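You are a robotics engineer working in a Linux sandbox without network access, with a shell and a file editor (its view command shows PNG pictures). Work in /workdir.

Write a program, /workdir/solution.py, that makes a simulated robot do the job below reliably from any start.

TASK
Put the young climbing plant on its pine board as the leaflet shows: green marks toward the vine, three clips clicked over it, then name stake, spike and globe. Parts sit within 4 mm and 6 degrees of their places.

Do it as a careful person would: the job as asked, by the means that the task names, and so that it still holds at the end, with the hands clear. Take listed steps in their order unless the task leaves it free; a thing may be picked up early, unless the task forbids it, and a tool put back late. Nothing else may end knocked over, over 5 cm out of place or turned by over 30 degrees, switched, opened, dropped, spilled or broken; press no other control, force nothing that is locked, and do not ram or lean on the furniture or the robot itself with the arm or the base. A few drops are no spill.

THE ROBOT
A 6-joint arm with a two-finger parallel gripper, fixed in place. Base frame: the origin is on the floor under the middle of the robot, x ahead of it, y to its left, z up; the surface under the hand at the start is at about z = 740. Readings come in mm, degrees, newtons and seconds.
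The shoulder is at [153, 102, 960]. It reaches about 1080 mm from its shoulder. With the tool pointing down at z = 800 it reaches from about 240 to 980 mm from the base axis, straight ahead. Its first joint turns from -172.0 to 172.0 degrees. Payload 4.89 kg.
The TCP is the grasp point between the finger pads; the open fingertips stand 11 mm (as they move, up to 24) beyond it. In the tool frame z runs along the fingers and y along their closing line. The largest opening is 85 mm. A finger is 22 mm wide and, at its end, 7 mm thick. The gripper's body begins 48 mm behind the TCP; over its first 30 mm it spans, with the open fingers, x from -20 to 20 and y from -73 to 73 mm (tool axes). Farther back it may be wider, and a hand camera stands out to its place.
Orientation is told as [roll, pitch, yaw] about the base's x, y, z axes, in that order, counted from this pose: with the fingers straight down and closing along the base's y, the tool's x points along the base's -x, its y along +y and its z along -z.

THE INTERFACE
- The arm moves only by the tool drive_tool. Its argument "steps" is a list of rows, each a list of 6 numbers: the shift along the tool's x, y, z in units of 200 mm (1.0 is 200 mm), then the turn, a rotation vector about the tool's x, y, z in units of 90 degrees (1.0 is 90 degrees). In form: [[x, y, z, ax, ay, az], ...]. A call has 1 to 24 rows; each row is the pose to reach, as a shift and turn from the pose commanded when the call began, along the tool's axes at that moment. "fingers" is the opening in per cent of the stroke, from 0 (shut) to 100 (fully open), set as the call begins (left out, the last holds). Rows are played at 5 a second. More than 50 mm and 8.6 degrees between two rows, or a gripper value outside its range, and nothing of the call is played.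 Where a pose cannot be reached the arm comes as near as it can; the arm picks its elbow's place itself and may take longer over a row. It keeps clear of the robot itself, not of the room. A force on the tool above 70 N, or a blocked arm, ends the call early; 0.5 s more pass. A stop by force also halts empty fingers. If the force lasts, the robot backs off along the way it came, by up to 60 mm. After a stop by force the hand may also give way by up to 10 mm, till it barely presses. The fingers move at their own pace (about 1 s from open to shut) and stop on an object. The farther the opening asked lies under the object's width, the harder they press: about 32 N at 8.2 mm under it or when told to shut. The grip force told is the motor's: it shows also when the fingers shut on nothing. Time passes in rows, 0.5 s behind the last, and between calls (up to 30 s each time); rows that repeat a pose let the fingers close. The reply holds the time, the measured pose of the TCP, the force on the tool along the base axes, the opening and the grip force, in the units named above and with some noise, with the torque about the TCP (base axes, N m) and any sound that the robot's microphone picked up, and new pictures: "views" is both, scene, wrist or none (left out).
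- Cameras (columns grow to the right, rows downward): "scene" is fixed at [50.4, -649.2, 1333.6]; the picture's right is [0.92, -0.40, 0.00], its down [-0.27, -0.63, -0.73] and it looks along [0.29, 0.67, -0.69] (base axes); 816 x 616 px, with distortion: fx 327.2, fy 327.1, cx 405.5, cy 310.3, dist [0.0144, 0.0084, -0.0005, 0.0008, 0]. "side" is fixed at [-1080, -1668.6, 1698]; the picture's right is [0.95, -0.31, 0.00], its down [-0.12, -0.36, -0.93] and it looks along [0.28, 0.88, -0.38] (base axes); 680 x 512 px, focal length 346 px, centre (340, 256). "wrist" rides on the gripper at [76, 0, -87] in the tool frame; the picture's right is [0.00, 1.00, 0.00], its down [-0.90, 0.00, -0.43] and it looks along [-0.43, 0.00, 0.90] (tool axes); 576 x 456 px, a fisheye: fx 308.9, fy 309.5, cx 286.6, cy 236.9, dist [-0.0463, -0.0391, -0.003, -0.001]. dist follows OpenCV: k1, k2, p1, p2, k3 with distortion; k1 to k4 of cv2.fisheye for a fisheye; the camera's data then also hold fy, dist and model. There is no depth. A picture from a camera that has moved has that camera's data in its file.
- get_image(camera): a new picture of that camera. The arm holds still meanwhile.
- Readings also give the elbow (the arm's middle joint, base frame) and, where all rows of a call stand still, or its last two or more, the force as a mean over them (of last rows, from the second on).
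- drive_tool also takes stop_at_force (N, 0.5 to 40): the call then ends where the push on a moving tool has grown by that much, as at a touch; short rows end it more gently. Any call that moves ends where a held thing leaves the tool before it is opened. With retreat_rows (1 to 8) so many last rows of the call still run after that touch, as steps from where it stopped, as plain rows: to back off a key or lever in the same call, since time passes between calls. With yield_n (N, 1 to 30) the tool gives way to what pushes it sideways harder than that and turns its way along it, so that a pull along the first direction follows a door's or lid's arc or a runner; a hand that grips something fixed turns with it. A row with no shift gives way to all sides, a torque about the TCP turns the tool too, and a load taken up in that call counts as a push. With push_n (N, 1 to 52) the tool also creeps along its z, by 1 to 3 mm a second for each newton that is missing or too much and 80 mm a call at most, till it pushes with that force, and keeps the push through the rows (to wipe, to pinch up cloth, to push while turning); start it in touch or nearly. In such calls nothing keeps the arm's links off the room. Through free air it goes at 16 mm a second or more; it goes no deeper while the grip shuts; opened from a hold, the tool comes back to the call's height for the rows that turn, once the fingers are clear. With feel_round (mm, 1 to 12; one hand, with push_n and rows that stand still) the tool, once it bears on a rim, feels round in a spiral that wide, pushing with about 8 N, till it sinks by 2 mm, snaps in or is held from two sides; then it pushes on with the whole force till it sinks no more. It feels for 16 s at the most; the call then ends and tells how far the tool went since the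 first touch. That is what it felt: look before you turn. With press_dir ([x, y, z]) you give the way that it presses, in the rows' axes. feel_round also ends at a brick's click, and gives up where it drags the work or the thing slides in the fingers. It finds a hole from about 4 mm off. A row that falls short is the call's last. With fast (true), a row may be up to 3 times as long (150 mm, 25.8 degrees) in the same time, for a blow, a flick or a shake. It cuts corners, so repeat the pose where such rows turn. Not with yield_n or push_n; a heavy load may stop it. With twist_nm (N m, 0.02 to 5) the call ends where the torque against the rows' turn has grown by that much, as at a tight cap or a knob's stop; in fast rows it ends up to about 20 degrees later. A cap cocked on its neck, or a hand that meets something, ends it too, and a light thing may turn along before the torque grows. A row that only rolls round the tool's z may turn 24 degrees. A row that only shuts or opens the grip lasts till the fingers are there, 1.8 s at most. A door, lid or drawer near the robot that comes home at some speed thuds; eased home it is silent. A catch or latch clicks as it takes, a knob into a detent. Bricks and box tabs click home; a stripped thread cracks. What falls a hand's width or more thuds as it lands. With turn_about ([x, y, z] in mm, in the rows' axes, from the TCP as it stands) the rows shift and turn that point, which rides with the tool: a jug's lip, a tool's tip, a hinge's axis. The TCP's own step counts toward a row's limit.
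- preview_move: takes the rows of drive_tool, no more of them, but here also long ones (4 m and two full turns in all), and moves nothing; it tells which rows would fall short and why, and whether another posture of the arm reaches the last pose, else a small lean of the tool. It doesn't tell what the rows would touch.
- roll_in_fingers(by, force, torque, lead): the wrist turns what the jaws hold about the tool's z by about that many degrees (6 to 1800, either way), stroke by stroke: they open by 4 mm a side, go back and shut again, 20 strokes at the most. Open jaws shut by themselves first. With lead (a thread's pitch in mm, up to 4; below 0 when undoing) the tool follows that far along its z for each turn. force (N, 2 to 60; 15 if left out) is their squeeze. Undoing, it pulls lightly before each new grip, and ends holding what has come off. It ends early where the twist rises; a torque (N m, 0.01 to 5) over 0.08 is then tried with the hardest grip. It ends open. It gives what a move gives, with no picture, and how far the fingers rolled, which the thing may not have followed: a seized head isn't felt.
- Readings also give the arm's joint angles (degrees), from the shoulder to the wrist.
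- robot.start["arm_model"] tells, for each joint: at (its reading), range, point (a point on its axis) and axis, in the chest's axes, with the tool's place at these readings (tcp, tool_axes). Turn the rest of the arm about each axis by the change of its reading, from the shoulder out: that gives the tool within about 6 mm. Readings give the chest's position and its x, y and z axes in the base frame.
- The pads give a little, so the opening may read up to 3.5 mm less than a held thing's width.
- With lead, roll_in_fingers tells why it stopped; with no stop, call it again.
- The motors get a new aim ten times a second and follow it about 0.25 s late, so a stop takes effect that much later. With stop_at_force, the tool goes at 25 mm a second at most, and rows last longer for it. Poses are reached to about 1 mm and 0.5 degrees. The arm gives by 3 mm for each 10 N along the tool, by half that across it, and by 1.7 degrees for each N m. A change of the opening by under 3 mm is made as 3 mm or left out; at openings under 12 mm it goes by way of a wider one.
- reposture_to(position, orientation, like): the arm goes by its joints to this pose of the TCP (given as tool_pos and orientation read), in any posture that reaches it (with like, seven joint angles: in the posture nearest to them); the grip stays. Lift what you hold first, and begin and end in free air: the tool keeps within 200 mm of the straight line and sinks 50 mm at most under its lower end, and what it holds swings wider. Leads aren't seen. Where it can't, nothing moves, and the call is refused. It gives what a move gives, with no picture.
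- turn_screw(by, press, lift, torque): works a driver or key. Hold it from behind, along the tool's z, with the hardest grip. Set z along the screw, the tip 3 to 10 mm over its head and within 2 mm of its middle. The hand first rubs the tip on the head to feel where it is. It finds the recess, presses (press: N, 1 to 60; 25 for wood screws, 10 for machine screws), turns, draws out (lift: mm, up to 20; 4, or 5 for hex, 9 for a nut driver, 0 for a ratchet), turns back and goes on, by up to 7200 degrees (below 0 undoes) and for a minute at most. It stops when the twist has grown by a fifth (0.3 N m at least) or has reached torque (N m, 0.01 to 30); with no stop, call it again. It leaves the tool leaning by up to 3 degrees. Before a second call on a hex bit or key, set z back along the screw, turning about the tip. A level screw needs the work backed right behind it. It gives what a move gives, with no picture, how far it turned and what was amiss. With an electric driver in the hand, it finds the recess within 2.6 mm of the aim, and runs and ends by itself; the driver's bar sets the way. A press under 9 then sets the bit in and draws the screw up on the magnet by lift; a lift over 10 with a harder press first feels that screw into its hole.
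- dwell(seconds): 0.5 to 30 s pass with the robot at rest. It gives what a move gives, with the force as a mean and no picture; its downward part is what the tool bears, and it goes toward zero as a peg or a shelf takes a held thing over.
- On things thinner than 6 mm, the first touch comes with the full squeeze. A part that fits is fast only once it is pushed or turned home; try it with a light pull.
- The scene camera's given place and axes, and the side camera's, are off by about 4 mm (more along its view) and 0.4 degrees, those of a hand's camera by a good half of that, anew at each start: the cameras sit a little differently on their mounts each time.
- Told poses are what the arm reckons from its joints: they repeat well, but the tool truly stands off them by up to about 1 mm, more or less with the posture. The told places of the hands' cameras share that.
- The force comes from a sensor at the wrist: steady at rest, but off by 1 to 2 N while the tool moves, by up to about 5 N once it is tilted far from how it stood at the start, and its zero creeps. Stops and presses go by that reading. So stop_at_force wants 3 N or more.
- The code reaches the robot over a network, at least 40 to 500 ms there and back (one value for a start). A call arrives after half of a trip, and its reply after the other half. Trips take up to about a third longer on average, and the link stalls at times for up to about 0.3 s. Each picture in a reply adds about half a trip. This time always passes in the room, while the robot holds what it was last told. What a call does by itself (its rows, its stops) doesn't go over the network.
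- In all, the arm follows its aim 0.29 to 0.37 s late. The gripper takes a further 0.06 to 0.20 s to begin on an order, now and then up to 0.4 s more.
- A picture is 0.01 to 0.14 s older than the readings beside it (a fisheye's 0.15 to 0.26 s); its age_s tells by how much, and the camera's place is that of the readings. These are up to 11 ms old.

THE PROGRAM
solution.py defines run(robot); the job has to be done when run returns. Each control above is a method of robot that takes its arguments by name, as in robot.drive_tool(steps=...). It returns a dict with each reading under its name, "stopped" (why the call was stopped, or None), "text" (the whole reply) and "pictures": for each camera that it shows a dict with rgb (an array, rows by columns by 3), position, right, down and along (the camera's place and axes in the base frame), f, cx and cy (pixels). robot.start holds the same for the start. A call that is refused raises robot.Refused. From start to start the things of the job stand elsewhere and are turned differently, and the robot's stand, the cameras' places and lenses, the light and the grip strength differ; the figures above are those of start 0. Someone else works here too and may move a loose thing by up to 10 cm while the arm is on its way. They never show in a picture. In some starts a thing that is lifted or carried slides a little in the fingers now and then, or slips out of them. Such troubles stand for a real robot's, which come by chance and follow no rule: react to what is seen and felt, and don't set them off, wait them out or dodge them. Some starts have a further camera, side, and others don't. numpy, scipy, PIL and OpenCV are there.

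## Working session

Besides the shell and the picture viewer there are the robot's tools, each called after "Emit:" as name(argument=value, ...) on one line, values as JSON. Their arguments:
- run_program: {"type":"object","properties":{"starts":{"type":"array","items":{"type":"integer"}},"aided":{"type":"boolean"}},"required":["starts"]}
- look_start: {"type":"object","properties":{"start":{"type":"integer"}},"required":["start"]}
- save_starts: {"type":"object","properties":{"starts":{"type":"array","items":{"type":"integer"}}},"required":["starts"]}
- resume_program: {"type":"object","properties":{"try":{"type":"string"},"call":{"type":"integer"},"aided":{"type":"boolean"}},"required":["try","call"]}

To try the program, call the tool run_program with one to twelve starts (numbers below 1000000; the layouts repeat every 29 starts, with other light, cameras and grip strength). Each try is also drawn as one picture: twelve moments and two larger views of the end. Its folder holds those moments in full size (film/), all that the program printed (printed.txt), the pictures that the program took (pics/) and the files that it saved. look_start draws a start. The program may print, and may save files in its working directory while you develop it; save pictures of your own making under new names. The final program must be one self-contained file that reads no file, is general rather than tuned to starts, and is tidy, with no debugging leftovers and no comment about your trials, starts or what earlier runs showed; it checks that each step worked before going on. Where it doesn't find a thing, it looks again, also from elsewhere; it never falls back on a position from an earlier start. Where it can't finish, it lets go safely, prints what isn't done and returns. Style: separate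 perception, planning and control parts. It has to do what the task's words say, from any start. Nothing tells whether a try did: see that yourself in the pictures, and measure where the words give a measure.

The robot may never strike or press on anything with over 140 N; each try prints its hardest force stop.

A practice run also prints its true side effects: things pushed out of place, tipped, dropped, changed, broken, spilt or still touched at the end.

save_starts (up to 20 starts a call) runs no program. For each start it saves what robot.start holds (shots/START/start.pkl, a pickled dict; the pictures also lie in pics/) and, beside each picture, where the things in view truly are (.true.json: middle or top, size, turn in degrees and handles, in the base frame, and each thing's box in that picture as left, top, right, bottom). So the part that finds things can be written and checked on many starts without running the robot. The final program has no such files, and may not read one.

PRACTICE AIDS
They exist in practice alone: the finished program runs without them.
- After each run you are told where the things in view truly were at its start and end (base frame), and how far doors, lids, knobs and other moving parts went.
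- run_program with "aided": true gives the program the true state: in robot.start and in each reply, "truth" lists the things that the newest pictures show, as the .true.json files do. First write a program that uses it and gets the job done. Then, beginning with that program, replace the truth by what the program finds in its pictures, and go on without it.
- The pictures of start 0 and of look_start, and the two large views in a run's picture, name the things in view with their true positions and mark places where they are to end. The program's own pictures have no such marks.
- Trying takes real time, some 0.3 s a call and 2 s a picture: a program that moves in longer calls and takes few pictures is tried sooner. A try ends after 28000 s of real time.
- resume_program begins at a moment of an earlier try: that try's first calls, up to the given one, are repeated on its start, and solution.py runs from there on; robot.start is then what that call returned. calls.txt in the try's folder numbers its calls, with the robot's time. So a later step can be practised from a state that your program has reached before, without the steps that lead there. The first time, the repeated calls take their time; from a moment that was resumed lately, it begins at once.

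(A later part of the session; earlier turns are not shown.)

View /workdir/v/a.png

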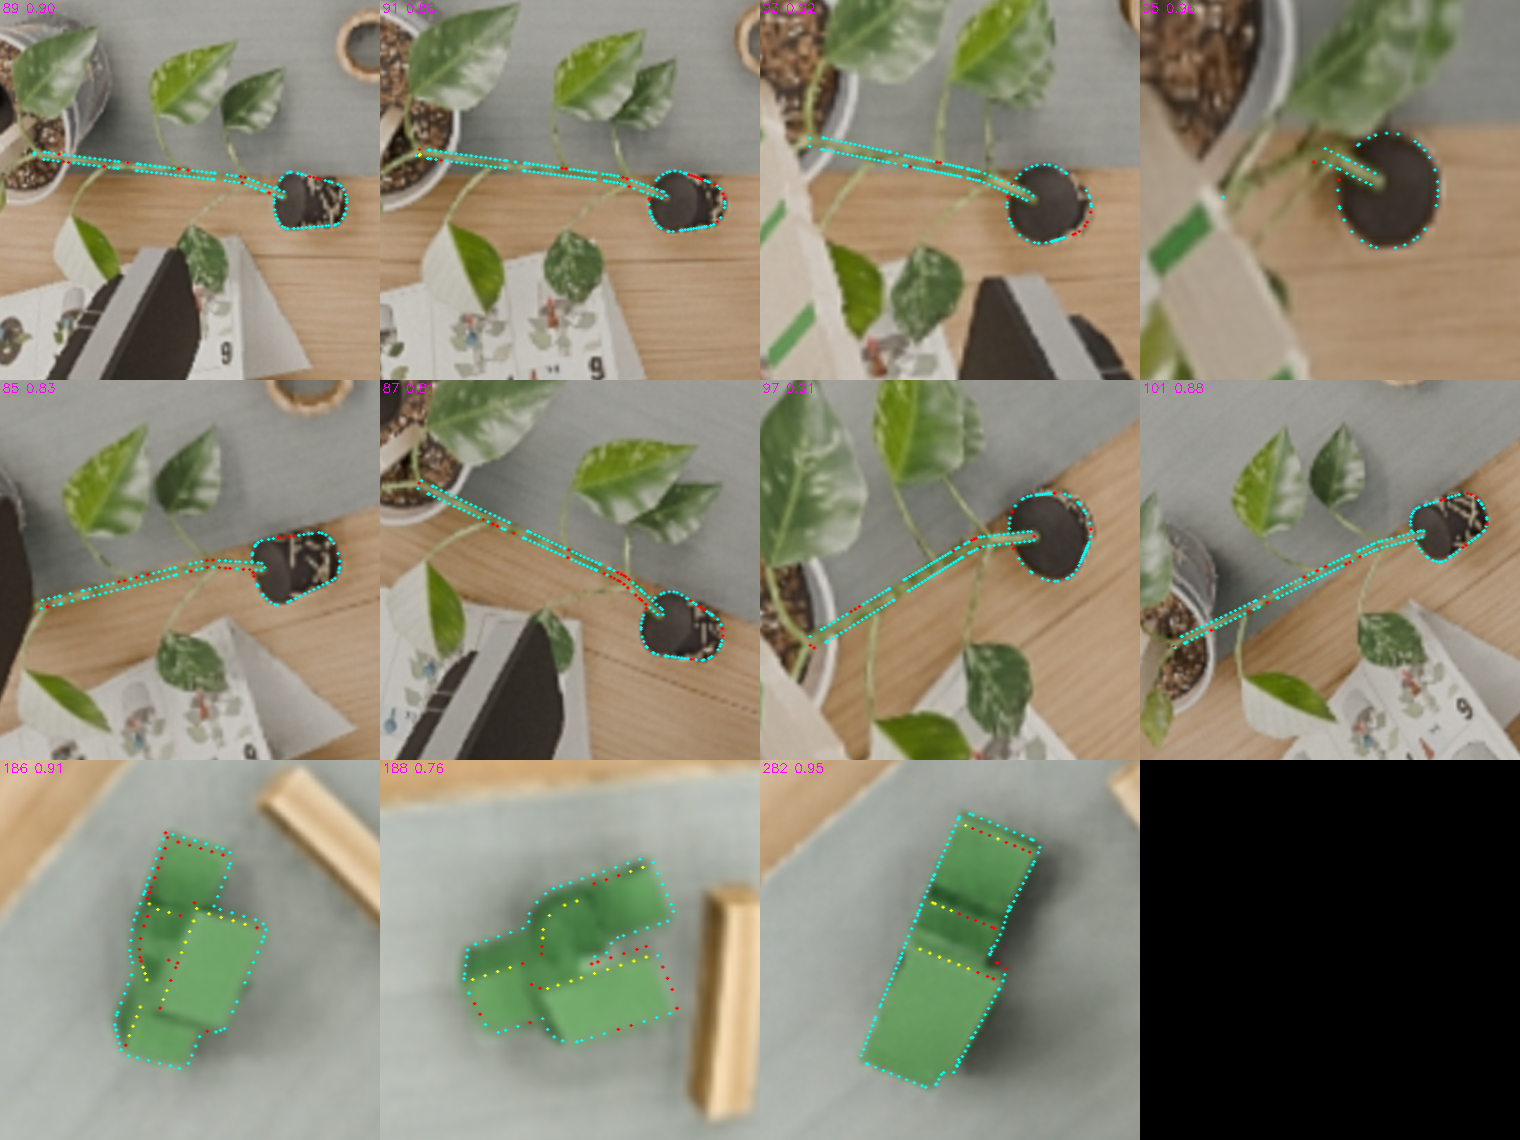

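```bash
cd /workdir; wc -l src/*; cat src/00* src/10* src/20*
```

```text
   207 src/10_geometry.py
   159 src/20_parts.py
   294 src/30_vision.py
   137 src/35_search.py
    76 src/36_volume.py
   173 src/37_scene.py
   164 src/40_arm.py
   194 src/45_world.py
   310 src/50_plans.py
   102 src/60_control.py
   257 src/70_handling.py
   198 src/90_job.py
  2271 total
import copy
import functools
import itertools
import math

import cv2
import numpy as np
from scipy import ndimage
from scipy.spatial import ConvexHull, cKDTree
from scipy.spatial.transform import Rotation

# ======================================================================================
# Geometry (millimetres and degrees throughout)
# ======================================================================================

X, Y, Z = np.eye(3)
TOOL_DOWN = np.diag([-1.0, 1.0, -1.0])


def unit(v):
    v = np.asarray(v, float)
    return v / np.linalg.norm(v, axis=-1, keepdims=True)


def wrap(angle):
    return (angle + 180.0) % 360.0 - 180.0


def heading(yaw):
    return np.array([math.cos(math.radians(yaw)), math.sin(math.radians(yaw)), 0.0])


def bearing(v):
    return math.degrees(math.atan2(v[1], v[0]))


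def flat(v):
    return float(math.hypot(v[0], v[1]))


def rot_x(angle):
    c, s = math.cos(math.radians(angle)), math.sin(math.radians(angle))
    return np.array([[1, 0, 0], [0, c, -s], [0, s, c]])


def rot_y(angle):
    c, s = math.cos(math.radians(angle)), math.sin(math.radians(angle))
    return np.array([[c, 0, s], [0, 1, 0], [-s, 0, c]])


def rot_z(angle):
    c, s = math.cos(math.radians(angle)), math.sin(math.radians(angle))
    return np.array([[c, -s, 0], [s, c, 0], [0, 0, 1]])


def rot_vec(vector):
    return cv2.Rodrigues(np.radians(np.asarray(vector, float)))[0]


def vec_of(rotation):
    return Rotation.from_matrix(rotation).as_rotvec(degrees=True)


def tool_axes(yaw, lean=0.0, roll=0.0):
    """Fingers pointing down, leaned forward along yaw, then rolled about themselves."""
    return rot_z(yaw) @ rot_y(-lean) @ TOOL_DOWN @ rot_z(roll)


class Pose:
    """A rigid frame: origin p, axes as the columns of R."""

    def __init__(self, p=(0, 0, 0), R=None):
        self.p = np.array(p, float)
        self.R = np.eye(3) if R is None else np.array(R, float)

    @staticmethod
    def upright(x, y, z, yaw=0.0):
        return Pose((x, y, z), rot_z(yaw))

    def __matmul__(self, other):
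        return Pose(self.p + self.R @ other.p, self.R @ other.R)

    def __call__(self, points):
        return np.asarray(points, float) @ self.R.T + self.p

    def local(self, points):
        return (np.asarray(points, float) - self.p) @ self.R

    def inverse(self):
        return Pose(-self.R.T @ self.p, self.R.T)

    def shifted(self, by):
        return Pose(self.p + by, self.R)

    def backed(self, distance):
        """Drawn back along the frame's own z."""
        return self.shifted(-distance * self.R[:, 2])

    def nudged(self, six):
        """Shifted along and turned about the frame's own axes."""
        return self @ Pose(six[:3], rot_vec(six[3:]))

    def toward(self, other, share):
        turn = vec_of(self.R.T @ other.R)
        return Pose(self.p + share * (other.p - self.p), self.R @ rot_vec(share * turn))

    def gap_to(self, other):
        cosine = (np.trace(self.R.T @ other.R) - 1) / 2
        return float(np.linalg.norm(other.p - self.p)), math.degrees(math.acos(np.clip(cosine, -1, 1)))

    def steps_to(self, other, step):
        """Evenly spaced poses up to another, at most `step` apart and turning gently."""
        shift, turn = self.gap_to(other)
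        count = max(1, math.ceil(shift / step), math.ceil(turn / min(8.3, step / 2)))
        return [self.toward(other, (k + 1) / count) for k in range(count)]

    @property
    def yaw(self):
        return bearing(self.R[:, 0])

    @property
    def tilt(self):
        return math.degrees(math.acos(np.clip(self.R[2, 2], -1, 1)))


def spaced(corners, step):
    """Points along a polyline, at most `step` apart."""
    corners = np.asarray(corners, float)
    runs = [np.linspace(a, b, max(1, math.ceil(np.linalg.norm(b - a) / step)), endpoint=False)
            for a, b in zip(corners, corners[1:])]
    return np.vstack(runs + [corners[-1:]])


def box_points(low, high, step):
    axes = [np.linspace(a, b, math.ceil((b - a) / step) + 1) for a, b in zip(low, high)]
    return np.stack(np.meshgrid(*axes), axis=-1).reshape(-1, 3)


def ring_points(radius, z, count, centre=(0, 0)):
    turn = np.linspace(0, 2 * np.pi, count, endpoint=False)
    return np.column_stack([centre[0] + radius * np.cos(turn), centre[1] + radius * np.sin(turn), np.full(count, float(z))])


def extruded(outline, low, high, axis=2):
    """The corners of a convex outline drawn out along an axis."""
    return np.vstack([np.insert(np.array(outline, float), axis, level, axis=1) for level in (low, high)])


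def turned(profile, count=24):
    """The corners of a convex body of revolution about z, from (radius, z) pairs."""
    return np.vstack([ring_points(radius, z, count) for radius, z in profile])


def rod(a, b, radius):
    """The corners of a round rod."""
    along = unit(np.subtract(b, a))
    side = unit(np.cross(along, Y if abs(along[1]) < 0.8 else X))
    ring = ring_points(radius, 0, 10) @ np.array([side, np.cross(along, side), along])
    return np.vstack([ring + a, ring + b])


def skin(pieces, step):
    """Points about `step` apart on the faces of convex pieces."""
    points = []
    for piece in pieces:
        for a, b, c in piece[ConvexHull(piece).simplices]:
            count = math.ceil(1.5 * max(np.linalg.norm(a - b), np.linalg.norm(a - c), np.linalg.norm(b - c)) / step)
            u, v = np.triu_indices(count + 1)
            points.append(a + np.outer(u, b - a) / count + np.outer(count - v, c - a) / count)
    points = np.vstack(list(pieces) + points)
    return points[np.unique(np.round(points / step), axis=0, return_index=True)[1]]


class Blob:
    """An obstacle: points that each stand for a small ball, grouped in cells for speed."""

    CELL = 30.0

    def __init__(self, points, radius):
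        self.points = np.asarray(points, float)
        self.radius = np.broadcast_to(np.asarray(radius, float), len(self.points))
        self.centre = (self.points.min(axis=0) + self.points.max(axis=0)) / 2
        self.reach = np.linalg.norm(self.points - self.centre, axis=1).max() + self.radius.max()
        self.cell = np.unique(np.round(self.points / self.CELL), axis=0, return_inverse=True)[1].ravel()
        members = [self.cell == cell for cell in range(self.cell.max() + 1)]
        self.hubs = np.array([self.points[member].mean(axis=0) for member in members])
        spans = np.linalg.norm(self.points - self.hubs[self.cell], axis=1) + self.radius
        self.spans = np.array([spans[member].max() for member in members])
        self.tree, self.frame = cKDTree(self.points), Pose()

    def placed(self, pose):
        other = copy.copy(self)
        other.points, other.centre, other.hubs = pose(self.points), pose(self.centre), pose(self.hubs)
        other.frame = pose @ self.frame
        return other

    def joined(self, other):
        return Blob(np.vstack([self.points, other.points]), np.r_[self.radius, other.radius])

    def distance(self, points):
        gap, index = self.tree.query(self.frame.local(points))
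        return gap - self.radius[index]

    def least(self, distance, limit):
        """The least value of a distance function on this obstacle, or `limit` where that is lower."""
        near = (distance(self.hubs) - self.spans < limit)[self.cell]
        return min(limit, (distance(self.points[near]) - self.radius[near]).min()) if near.any() else limit


# ======================================================================================
# The kit: shapes of its parts, and where each belongs
# ======================================================================================
# Mat: origin in the middle of its top, x away from the robot; it carries wooden holders.
# Pot: origin under its middle, x from the round hole toward the board's slot.
# Board: origin at its tip, z toward its top, green marks on the -x face.
# Plant: origin under the root plug, the vine on the +x side.
# Clip: origin in its middle, the tab on the -x side, the arms toward +x.
# Stake, spike, globe: origin at the tip, z up; the stake's plate faces -x.

MAT_TOP, MAT_THICK, MAT_HALF = 749.0, 9.0, (160.0, 420.0)
POT_RIM, POT_RADIUS, SOIL = 125.0, 77.0, 109.0
NOTCHES = (145.0, 215.0, 285.0)
BOARD_IN_POT = Pose((30, 0, 30))
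PLANT_IN_POT = Pose((-16, 0, 62))
STAKE_IN_POT = Pose((-30, 47.2, 75))
SPIKE_IN_POT = Pose((-28.6, -47.2, 55))
GLOBE_IN_SPIKE = Pose((0, 0, 40))
STAKE_IN_HOLDER = Pose((-91, -350, 4))
CLIP_HOME = -13.0
CLIPS = ("clip 1", "clip 2", "clip 3")
ROUND = ("spike", "globe")
PARTS = ("pot", "board", "plant") + CLIPS + ("stake",) + ROUND

VINE = [(10, 0, 50), (24.5, 0, 70), (35, 0, 84), (36.3, 0, 104), (36.3, 0, 200), (36, 0, 285)]
STALKS = [[(30, 0, 80), (31, 10, 91), (33, 22, 104), (34, 34, 114), (36, 48, 125)],
          [(36, 0, 218), (36, 10, 226), (35, 21, 235), (33, 32, 240), (33, 44, 244)],
          [(36, 0, 285), (34, 6, 297), (32, 13, 305), (31, 21, 312)],
          [(30, 0, 80), (31, -10, 91), (32, -20, 101), (36, -30, 109), (41, -41, 116)],
          [(36, 0, 148), (35, -10, 158), (34, -21, 170), (33, -32, 179), (34, -49, 190)],
          [(36, 0, 285), (35, -8, 291), (34, -18, 299), (33, -27, 304), (32, -40, 308)]]
# Each leaf: base, tip, reach of its upper half, reach of its lower half, bow of its midrib.
LEAVES = [[(36, 48, 127), (19, 120, 78), (-3, 16, 22), (-25.5, -14, -17), (2, 0, 3)],
          [(33, 44, 244), (19, 127, 181), (-6, 20, 25), (-31.5, -16, -17.5), (2, 0, 6)],
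          [(30.5, 21.5, 312.5), (22, 67.5, 335), (-1, -6.5, 13.5), (-15, 3.5, -11.5), (0, -4.5, 0)],
          [(41, -40, 117.5), (36, -109, 79), (-2, -14.5, 22.5), (-25, 7, -15), (2, -1, 5)],
          [(34.5, -49.5, 191), (23, -128, 140), (-6, -13, 26), (-31, 15, -22), (2.5, 0, 5)],
          [(32, -40, 308), (20, -117, 260), (-2, -14.5, 26.5), (-28, 15.5, -18), (0, 0, 4.5)]]


def kind_of(name):
    return name.split()[0]


def parent_of(name):
    """What a part is put into."""
    return "board" if name in CLIPS else "spike" if name == "globe" else "pot"


def seat_of(name, poses):
    """Where a part belongs, given the pot and what is in it so far."""
    pot = poses["pot"]
    if name in CLIPS:
        return poses["board"] @ Pose((CLIP_HOME, 0, NOTCHES[CLIPS.index(name)]))
    if name in ROUND:
        seat = Pose(poses["spike"](GLOBE_IN_SPIKE.p) if name == "globe" else pot(SPIKE_IN_POT.p), pot.R)
        return seat @ Pose(R=rot_z(-21))
    return pot @ {"board": BOARD_IN_POT, "plant": PLANT_IN_POT, "stake": STAKE_IN_POT}[name]


def misfit(name, poses):
    """How far a part is from its place, and by how much it is turned."""
    error = seat_of(name, poses).inverse() @ poses[name]
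    return float(np.linalg.norm(error.p)), error.tilt if name in ROUND else Pose().gap_to(error)[1]


def leaf_lines(leaf, count=11):
    """The midrib and the two edges of a leaf."""
    base, tip, upper, lower, bow = np.array(leaf, float)
    s = np.linspace(0, 1, count)[:, None]
    width = np.abs(np.sin(np.pi * s ** 0.8)) ** 0.9
    midrib = base + s * (tip - base) + 4 * s * (1 - s) * bow
    return midrib, midrib + width * upper, midrib + width * lower


def leaf_points(leaf):
    midrib, upper, lower = leaf_lines(leaf, 19)
    return np.vstack([spaced(rib, 6.0) for rib in zip(upper, midrib, lower)])


def board_pieces():
    levels = [(0, 7), (16, 15)]
    for notch in NOTCHES:
        levels += [(notch - 8.75, 15), (notch - 8.75, 13), (notch + 8.75, 13), (notch + 8.75, 15)]
    levels += [(400, 15)]
    pieces = []
    for low, high in zip(levels, levels[1:]):
        if high[0] > low[0]:
            cuts = spaced([low, high], 32.0)
            pieces += [extruded([(-u, a), (u, a), (v, b), (-v, b)], -6, 6, 0) for (a, u), (b, v) in zip(cuts, cuts[1:])]
    return pieces


def clip_pieces():
    half = [[(-7, 6), (-7, 12), (-2.5, 16.6), (-0.5, 16.6), (-0.5, 9.3), (-3.5, 6)],
            [(-0.5, 9.3), (-0.5, 16.6), (6.3, 16.6), (6.3, 9.3)],
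            [(6.3, 13.3), (6.3, 16.6), (21, 16.6), (21, 13.3)]]
    outlines = [[(-21, -6), (-21, 6), (-3.5, 6), (-3.5, -6)]] + half + [np.array(outline) * (1, -1) for outline in half]
    return [extruded(outline, -7, 7) for outline in outlines]


def leaf_pieces(leaf):
    midrib, upper, lower = leaf_lines(leaf, 7)
    return [np.vstack([midrib, edge, midrib + (0.3, 0, 0.3)]) for edge in (upper, lower)]


def pot_walls():
    profile = [(75, 0, SOIL), (76, 0, SOIL), (72.5, 0, POT_RIM - 2), (72.5, 0, POT_RIM), (POT_RADIUS, 0, POT_RIM)]
    ribs = [np.array(profile) @ rot_z(yaw).T for yaw in range(0, 361, 15)]
    return [turned([(60, 0), (72, SOIL)])] + [np.vstack(pair) for pair in zip(ribs, ribs[1:])]


def patch(x, y, half_x, half_y, z, height=0.05):
    """A flat rectangle, such as the mouth of a slot, or a block."""
    return extruded([(x + u * half_x, y + v * half_y) for u in (-1, 1) for v in (-1, 1)], z, z + height)


def disc(x, y, radius, z):
    return turned([(radius, z), (radius, z + 0.05)], 24 + int(radius) // 2) + (x, y, 0)


def coloured(colour, pieces):
    return [(colour, piece) for piece in pieces]


PLUG = turned([(20, 0), (25.8, 51)], 36)
BALL = turned([(24 * math.sin(a), 72 - 24 * math.cos(a)) for a in np.radians(np.arange(7.5, 180, 15))])
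MARKS = [extruded([(u * 12, notch + v * 5.75) for u in (-1, 1) for v in (-1, 1)], -6.05, -6, 0)
         for notch in NOTCHES]
HOLES = [patch(30.1, 0, 6.7, 15.7, SOIL), disc(-16.1, 0, 26.5, SOIL),
         patch(-30, 47.2, 3.75, 7.75, SOIL), disc(-28.6, -47.2, 12.65, SOIL)]
HOLDERS = [patch(-110, 90, 24, 6, 0, 12), patch(-110, 330, 24, 6, 0, 12), patch(-91, -350, 12, 17, 0, 22),
           turned([(31.5, 0), (31.5, 20)]) + (31, 251, 0), turned([(17, 0), (17, 34)]) + (40, -190, 0),
           turned([(14.5, 0), (14.5, 30)]) + (40, -291, 0)]
PIECES = {
    "holders": coloured("wood", HOLDERS),
    "open pads": coloured("dark", [patch(0, side * 43.6, 11, 0.72, -24.9, 37) for side in (-1, 1)]),
    "mat": [("grey", patch(0, 0, *MAT_HALF, -0.05))],
    "pot": coloured("hole", HOLES) + [("soil", disc(0, 0, 73.5, SOIL))] + coloured("wall", pot_walls()),
    "board": coloured("pale", board_pieces()) + coloured("green", MARKS),
    "plant": ([("dark", PLUG)] + coloured("green", [rod(a, b, 2.8) for a, b in zip(VINE, VINE[1:])])
              + coloured("leaf", [piece for leaf in LEAVES for piece in leaf_pieces(leaf)])),
    "clip": coloured("green", clip_pieces()),
    "stake": coloured("pale", [extruded([(-2, 0), (2, 0), (6, 5), (6, 60), (-6, 60), (-6, 5)], -1, 1, 0),
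                               extruded([(-23, 60), (23, 60), (23, 88), (-23, 88)], -1, 1, 0)]),
    "spike": coloured("clay", [turned([(3.5, 0), (4.3, 2), (11.5, 56)]), turned([(14, 55.5), (15, 57), (15, 77), (14, 78)])]),
    "globe": coloured("blue", [turned([(4.5, 0), (6.5, 3), (6.7, 50)]), BALL]),
}

BLOBS = {name: Blob(skin([piece for _, piece in PIECES[name]], 4.5), 0.5) for name in ("clip", "stake", "spike", "globe")}
BLOBS["board"] = Blob(skin(board_pieces(), 7.0), 1.0)
BLOBS["pot"] = (Blob(skin([turned([(60, 0), (72, SOIL)])], 11.0), 1.0)
                .joined(Blob(turned([(74, POT_RIM - 9), (75, POT_RIM - 2)], 80), 2.0)))
BLOBS["plant"] = (Blob(skin([PLUG], 7.0), 0.5).joined(Blob(spaced(VINE, 4.0), 3.2))
                  .joined(Blob(np.vstack([spaced(stalk, 4.0) for stalk in STALKS]), 2.0))
                  .joined(Blob(np.vstack([leaf_points(leaf) for leaf in LEAVES]), 0.0)))
HOLDER_BLOBS = [Blob(skin([holder], 6.0), 1.0) for holder in HOLDERS]cat: 'src/00*': No such file or directory
```

```bash
cd /workdir; cat src/30*
```

```text
# ======================================================================================
# Perception: pictures, colours and the fitting of shapes
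# ======================================================================================

def ramp(value, zero, one):
    return np.clip((value - zero) / (one - zero), 0, 1)


# How well a shade fits a material, from its logarithmic brightness, warmth and greenness beside the grey mat's.
MATERIALS = {
    "green": lambda light, warm, green: ramp(green, 0.05, 0.17),
    "blue": lambda light, warm, green: ramp(warm, -0.07, -0.2),
    "clay": lambda light, warm, green: ramp(0.35 * warm - green, 0.0, 0.3),
    "red": lambda light, warm, green: ramp(0.1 * warm - green, 0.0, 0.13),
    "plastic": lambda light, warm, green: ramp(green - 0.3 * np.maximum(warm, 0), 0.04, 0.14),
    "grey": lambda light, warm, green: ramp(np.hypot(warm, 2 * green), 0.22, 0.08),
    "wood": lambda light, warm, green: ramp(warm, 0.12, 0.3) * ramp(green, 0.2, 0.1),
    "pale": lambda light, warm, green: ramp(light, -0.15, 0.3) * ramp(warm, 0.3, 0.1) * ramp(green, 0.15, 0.05),
    "dark": lambda light, warm, green: ramp(light, -0.35, -0.7) * ramp(warm, 0.5, 0.25) * ramp(green, 0.15, 0.05),
    "hole": lambda light, warm, green: ramp(light, -0.8, -1.5),
    "soil": lambda light, warm, green: np.maximum(ramp(light, -0.25, -0.65), ramp(warm, 0.3, 0.5)),
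}
SEE_THROUGH = ("hole", "soil")


def camera_pose(picture):
    left, _, right = np.linalg.svd(np.column_stack([picture[axis] for axis in ("right", "down", "along")]))
    return Pose(picture["position"], left @ right)


class Lens:
    """What the hand camera has learnt about itself: where it sits on the tool, and its colour cast."""

    def __init__(self, mount):
        self.mount = mount
        self.cast = np.zeros(3, np.float32)

    def centre_on_pads(self, views):
        """Shifts the mount so that the open finger pads are seen where they are."""
        errors = []
        for view in map(copy.copy, views):
            view.screens = []
            pads = fit_shape(SHAPES["open pads"], [view], view.tool, (4, 4, 4, 0.01, 0.01, 0.01), slack=4.0)
            if pads.share > 0.5:
                errors.append(view.tool.local(pads.pose.p))
        if errors:
            self.mount = self.mount.shifted(-np.median(errors, axis=0))


class View:
    """A picture of the hand camera, and where it was taken."""

    FIELD = 56.0

    def __init__(self, picture, lens, tool, opening):
        self.lens, self.tool = lens, Pose(tool.p, camera_pose(picture).R @ lens.mount.R.T)
        self.screens = [(Hand.at(opening).shape, self.tool)]
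        self.focal = np.array([picture["f"], picture["fy"]])
        self.centre = np.array([picture["cx"], picture["cy"]])
        self.dist = np.r_[np.array(picture["dist"])[::-1], 1.0]
        self.rgb = cv2.GaussianBlur(np.array(picture["rgb"], np.float32), (0, 0), 0.6)
        height, width = self.rgb.shape[:2]
        self.level = float(np.median(np.log(self.rgb[height // 10:height * 6 // 10:3, width // 6:-width // 6:3].mean(axis=2) + 14)))
        self._open = None

    @property
    def pose(self):
        return self.tool @ self.lens.mount

    def pixels(self, local):
        """Where points, given in the camera's frame, appear in the picture."""
        off = np.hypot(local[..., 0], local[..., 1]) + 1e-9
        angle = np.minimum(np.arctan2(off, local[..., 2]), 1.15)
        return local[..., :2] * (angle * np.polyval(self.dist, angle * angle) / off)[..., None] * self.focal + self.centre

    def project(self, points):
        return self.pixels(self.pose.local(points))

    def covers(self, pixels, border=4.0):
        angle = math.radians(self.FIELD)
        radius = self.focal[0] * angle * np.polyval(self.dist, angle * angle)
        size = np.array(self.rgb.shape[1::-1]) - 1
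        return (np.all((pixels > border) & (pixels < size - border), axis=-1)
                & (np.linalg.norm(pixels - self.centre, axis=-1) < radius - border))

    @property
    def open_area(self):
        """A mask of the pixels that show the room, and not the hand or what it holds."""
        if self._open is None:
            rows, columns = np.indices(self.rgb.shape[:2])
            mask = self.covers(np.dstack([columns, rows])).astype(np.uint8)
            for shape, place in self.screens:
                for corners in shape.corners:
                    cv2.fillConvexPoly(mask, cv2.convexHull(self.project(place(corners)).astype(np.int32)), 0)
            self._open = cv2.erode(mask, np.ones((7, 7), np.uint8)).astype(np.float32)
        return self._open

    def free_depth(self, things):
        """For each pixel, how far one sees before a known thing is in the way."""
        depth = np.full(self.rgb.shape[:2], 9000, np.float32)
        pieces = [self.pose.local(place(corners)) for shape, place in things for corners in shape.corners]
        for local in sorted(pieces, key=lambda local: -np.linalg.norm(local, axis=1).max()):
            cv2.fillConvexPoly(depth, cv2.convexHull(self.pixels(local).astype(np.int32)), np.linalg.norm(local, axis=1).mean())
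        return cv2.erode(depth, np.ones((3, 3))) * self.open_area

    @staticmethod
    def read(image, pixels):
        pixels = pixels.astype(np.float32)
        return cv2.remap(image, pixels[..., 0], pixels[..., 1], cv2.INTER_LINEAR)

    def shade(self, rgb):
        red, green, blue = np.moveaxis(np.log(rgb + 14) - self.lens.cast, -1, 0)
        return (red + green + blue) / 3 - self.level, red - blue, green - (red + blue) / 2

    def edges(self, pixels, normals, materials, creases, reach):
        """For each expected edge point: offsets along its normal at which the picture has an edge, and their merit."""
        steps = np.arange(-reach - 2, reach + 2.1, 0.5)
        line = pixels[:, None] + steps[:, None] * normals[:, None]
        side = normals[:, None, ::-1] * (1, -1)
        profile = sum(self.read(self.rgb, line + k * side) for k in (-1, 0, 1)) / 3
        slope = np.linalg.norm(profile[:, 2:] - profile[:, :-2], axis=2)
        before, here, after = slope[:, 2:-4], slope[:, 3:-3], slope[:, 4:-2]
        offsets = steps[4:-4] + 0.25 * np.clip((after - before) / np.maximum(2 * here - before - after, 1e-6), -1, 1)
        contrast = here / (profile[:, 4:-4].mean(axis=2) + 40)
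        merit = ((here >= before) & (here > after)) * ramp(contrast, 0.02, 0.1)
        shades = self.shade(profile)
        for material in set(materials):
            rows = materials == material
            likeness = MATERIALS[material](*(shade[rows] for shade in shades))
            inside, outside = likeness[:, :-8], likeness[:, 8:]
            if material == "pale":
                fitting = 0.5 * ramp(shades[2][rows, :-8], 0.15, 0.05) * (1 + ramp(inside - outside, -0.1, 0.1))
            else:
                fitting = np.sqrt(inside) * (0.15 + 0.85 * ramp(inside - outside, -0.05, 0.3))
            merit[rows] *= np.where(creases[rows, None], 0.5 * np.sqrt(inside * outside), fitting)
        best = np.argsort(-merit, axis=1)[:, :6]
        return np.take_along_axis(offsets, best, 1), np.take_along_axis(merit, best, 1)


class Shape:
    """Convex pieces of known materials, whose edges can be looked for in pictures."""

    def __init__(self, pieces):
        planes, edges, self.first = [], [], []
        for index, (_, corners) in enumerate(pieces):
            hull = ConvexHull(corners)
            self.first.append(sum(map(len, planes)))
            planes.append(hull.equations[np.unique(hull.equations.round(4), axis=0, return_index=True)[1]])
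            for face, others in enumerate(hull.neighbors):
                for k, other in enumerate(others):
                    normals = hull.equations[[face, other], :3]
                    if other > face and normals[0] @ normals[1] < 0.9999:
                        edges.append(np.r_[corners[np.delete(hull.simplices[face], k)].ravel(), normals.ravel(), index])
        edges = np.array(edges)
        self.planes = np.vstack(planes)
        self.ends, self.normals = edges[:, :6].reshape(-1, 2, 3), edges[:, 6:12].reshape(-1, 2, 3)
        self.owner = edges[:, 12].astype(int)
        self.materials = np.array([material for material, _ in pieces])
        self.solid = ~np.isin(self.materials, SEE_THROUGH)
        self.corners = [corners for _, corners in pieces]
        corners = np.vstack(self.corners)
        self.centre = (corners.min(axis=0) + corners.max(axis=0)) / 2
        self.reach = np.linalg.norm(corners - self.centre, axis=1).max()

    def lead(self, eye, points):
        """For each point and piece: how far before the point its line of sight enters the piece, or -inf."""
        far = np.linalg.norm(points - eye, axis=1, keepdims=True)
        rate = (((points - eye) / far) @ self.planes[:, :3].T).astype(np.float32) + np.float32(1e-9)
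        meet = -(self.planes[:, :3] @ eye + self.planes[:, 3]).astype(np.float32) / rate
        enter = np.maximum.reduceat(np.where(rate < 0, meet, 0), self.first, axis=1)
        leave = np.minimum.reduceat(np.where(rate > 0, meet, np.inf), self.first, axis=1)
        return np.where(enter < leave, far - enter, -np.inf)

    def hides(self, eye, points, slack=1.5):
        hidden = np.zeros(len(points), bool)
        rays = unit(points - eye)
        passing = np.linalg.norm(np.cross(rays, self.centre - eye), axis=1) < self.reach
        if passing.any():
            hidden[passing] = (self.lead(eye, points[passing])[:, self.solid] > slack).any(axis=1)
        return hidden

    def outline(self, eye, step):
        """Points on the edges seen from the eye, their outward directions, materials, and which are mere creases."""
        facing = np.einsum("ijk,ik->ij", self.normals, unit(eye - self.ends.mean(axis=1)))
        rim = facing[:, 0] * facing[:, 1] < 0
        sharp = np.sum(self.normals[:, 0] * self.normals[:, 1], axis=1) < 0.5
        crease = (facing.min(axis=1) > 0.25) & sharp & np.isin(self.materials[self.owner], ("green", "clay"))
        chosen = np.flatnonzero((rim | crease) & np.isin(self.materials[self.owner], list(MATERIALS)))
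        lengths = np.linalg.norm(self.ends[chosen, 1] - self.ends[chosen, 0], axis=1)
        stations = np.cumsum(lengths)
        marks = np.arange(step / 2, stations[-1], step)
        index = np.searchsorted(stations, marks)
        share = np.clip((stations[index] - marks) / lengths[index], 0.1, 0.9)[:, None]
        edge = chosen[index]
        run = self.ends[edge, 1] - self.ends[edge, 0]
        points = self.ends[edge, 0] + share * run
        across = np.cross(unit(run), unit(points - eye))
        sidelong = np.linalg.norm(across, axis=1) > 0.3
        outward = unit(across) * np.sign(np.sum(across * self.normals[edge].sum(axis=1), axis=1) + 1e-9)[:, None]
        materials, crease = self.materials[self.owner[edge]], crease[edge]
        lead = self.lead(eye, points + 0.35 * outward)
        alike = (lead > -np.inf) & (self.materials == materials[:, None])
        shown = np.where(crease, ~(lead[:, self.solid] > 1.5).any(axis=1), ~(alike | (lead > 2.0) & self.solid).any(axis=1))
        for face in (0, 1):
            beside = points[crease] + 0.3 * self.normals[edge[crease], face] - 0.3 * self.normals[edge[crease], 1 - face]
            shown[crease] &= ~self.hides(eye, beside, 0.0)
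        shown &= sidelong
        return points[shown], outward[shown], materials[shown], crease[shown]


SHAPES = {name: Shape(pieces) for name, pieces in PIECES.items()}


class Sighting:
    """A fitted pose, the share of its expected edges that were found, and how many were in view."""

    def __init__(self, pose, shares, counts):
        self.pose, self.shares, self.counts = pose, np.array(shares), np.array(counts)
        self.count = int(self.counts.sum())
        self.share = float(self.shares @ self.counts / max(self.count, 1))


class Matches:
    """The edges of a shape that one view should show, and the edges that it does show near them."""

    def __init__(self, view, shape, pose, screens, reach):
        eye = view.pose.p
        scale = np.linalg.norm(eye - pose(shape.centre)) / view.focal[0]
        points, outward, materials, creases = shape.outline(pose.local(eye), max(2.5 * scale, shape.reach / 45))
        world, outward = pose(points), outward @ pose.R.T
        pixels = view.project(world)
        shown = view.covers(pixels)
        for screen, place in view.screens + screens:
            for side in (-1.2, 1.2):
                shown[shown] = ~screen.hides(place.local(eye), place.local(world[shown] + side * scale * outward[shown]), 3.0)
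        self.view, self.points, self.pixels = view, points[shown], pixels[shown]
        self.count = len(self.points)
        if self.count:
            along = np.cross(unit(world - eye), outward)[shown]
            tangents = unit(view.project(world[shown] + 0.1 * along) - self.pixels)[:, ::-1] * (1, -1)
            sense = np.sum(tangents * (view.project(world[shown] + 0.1 * outward[shown]) - self.pixels), axis=1)
            self.normals = tangents * np.sign(sense)[:, None]
            self.materials, self.creases = materials[shown], creases[shown]
            self.offsets, self.merits = view.edges(self.pixels, self.normals, self.materials, self.creases, reach)

    def shifts(self, pose):
        """How far the edge points move along their normals with the shape placed so."""
        return np.sum((self.view.project(pose(self.points)) - self.pixels) * self.normals, axis=1)

    def pull(self, shifts, spread):
        """The gap from each edge point to the edges near it, and the trust in that gap."""
        gaps = self.offsets - shifts[:, None]
        weights = self.merits * np.exp(-0.5 * (gaps / spread) ** 2)
        total = weights.sum(axis=1)
        return np.sum(weights * gaps, axis=1) / (total + 1e-9), total / (total + 0.25)

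    def share(self):
        found = ((np.abs(self.offsets) < 1.2) * ramp(self.merits, 0.05, 0.3)).max(axis=1)
        return float(np.average(found, weights=np.where(self.creases, 0.2, 1.0)))


def fit_shape(shape, views, guess, freedom, screens=(), slack=4.0, frame=None):
    """Moves a shape from its guessed pose till its edges lie on those in the views.

    `freedom` tells how far it may stray along and about the axes of `frame`, `slack` how far off its edges may be.
    """
    frame = frame or guess
    held = frame.inverse() @ guess
    prior, state = np.array(freedom, float), np.zeros(6)

    def spread_in(view, size):
        return float(np.clip(size * view.focal[0] / np.linalg.norm(view.pose.p - guess(shape.centre)), 0.7, 14.0))

    for size in [slack * 0.45 ** k for k in range(6) if slack * 0.45 ** k > 0.6] + [min(slack, 0.35), 0.0]:
        pose = frame.nudged(state) @ held
        matches = [Matches(view, shape, pose, list(screens), math.ceil(2.2 * spread_in(view, size))) for view in views]
        seen = [match for match in matches if match.count]
        if not seen or not size:
            break
        nudged = [frame.nudged(state + 0.05 * axis) @ held for axis in np.eye(6)]
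        rates = [np.column_stack([match.shifts(other) for other in nudged]) / 0.05 for match in seen]
        step = np.zeros(6)
        for narrowing in np.geomspace(1.0, 0.5, 8):
            normal, right = np.diag(prior ** -2.0), -(state + step) / prior ** 2
            for match, rate in zip(seen, rates):
                spread = spread_in(match.view, size * narrowing)
                gaps, trust = match.pull(rate @ step, spread)
                weights = trust * min(1.0, 80 / match.count) / (0.5 * spread + 0.2) ** 2
                normal, right = normal + (rate.T * weights) @ rate, right + (rate.T * weights) @ gaps
            step += np.linalg.solve(normal, right)
        state += step
    return Sighting(pose, [match.share() if match.count else 0.0 for match in matches], [match.count for match in matches])
```

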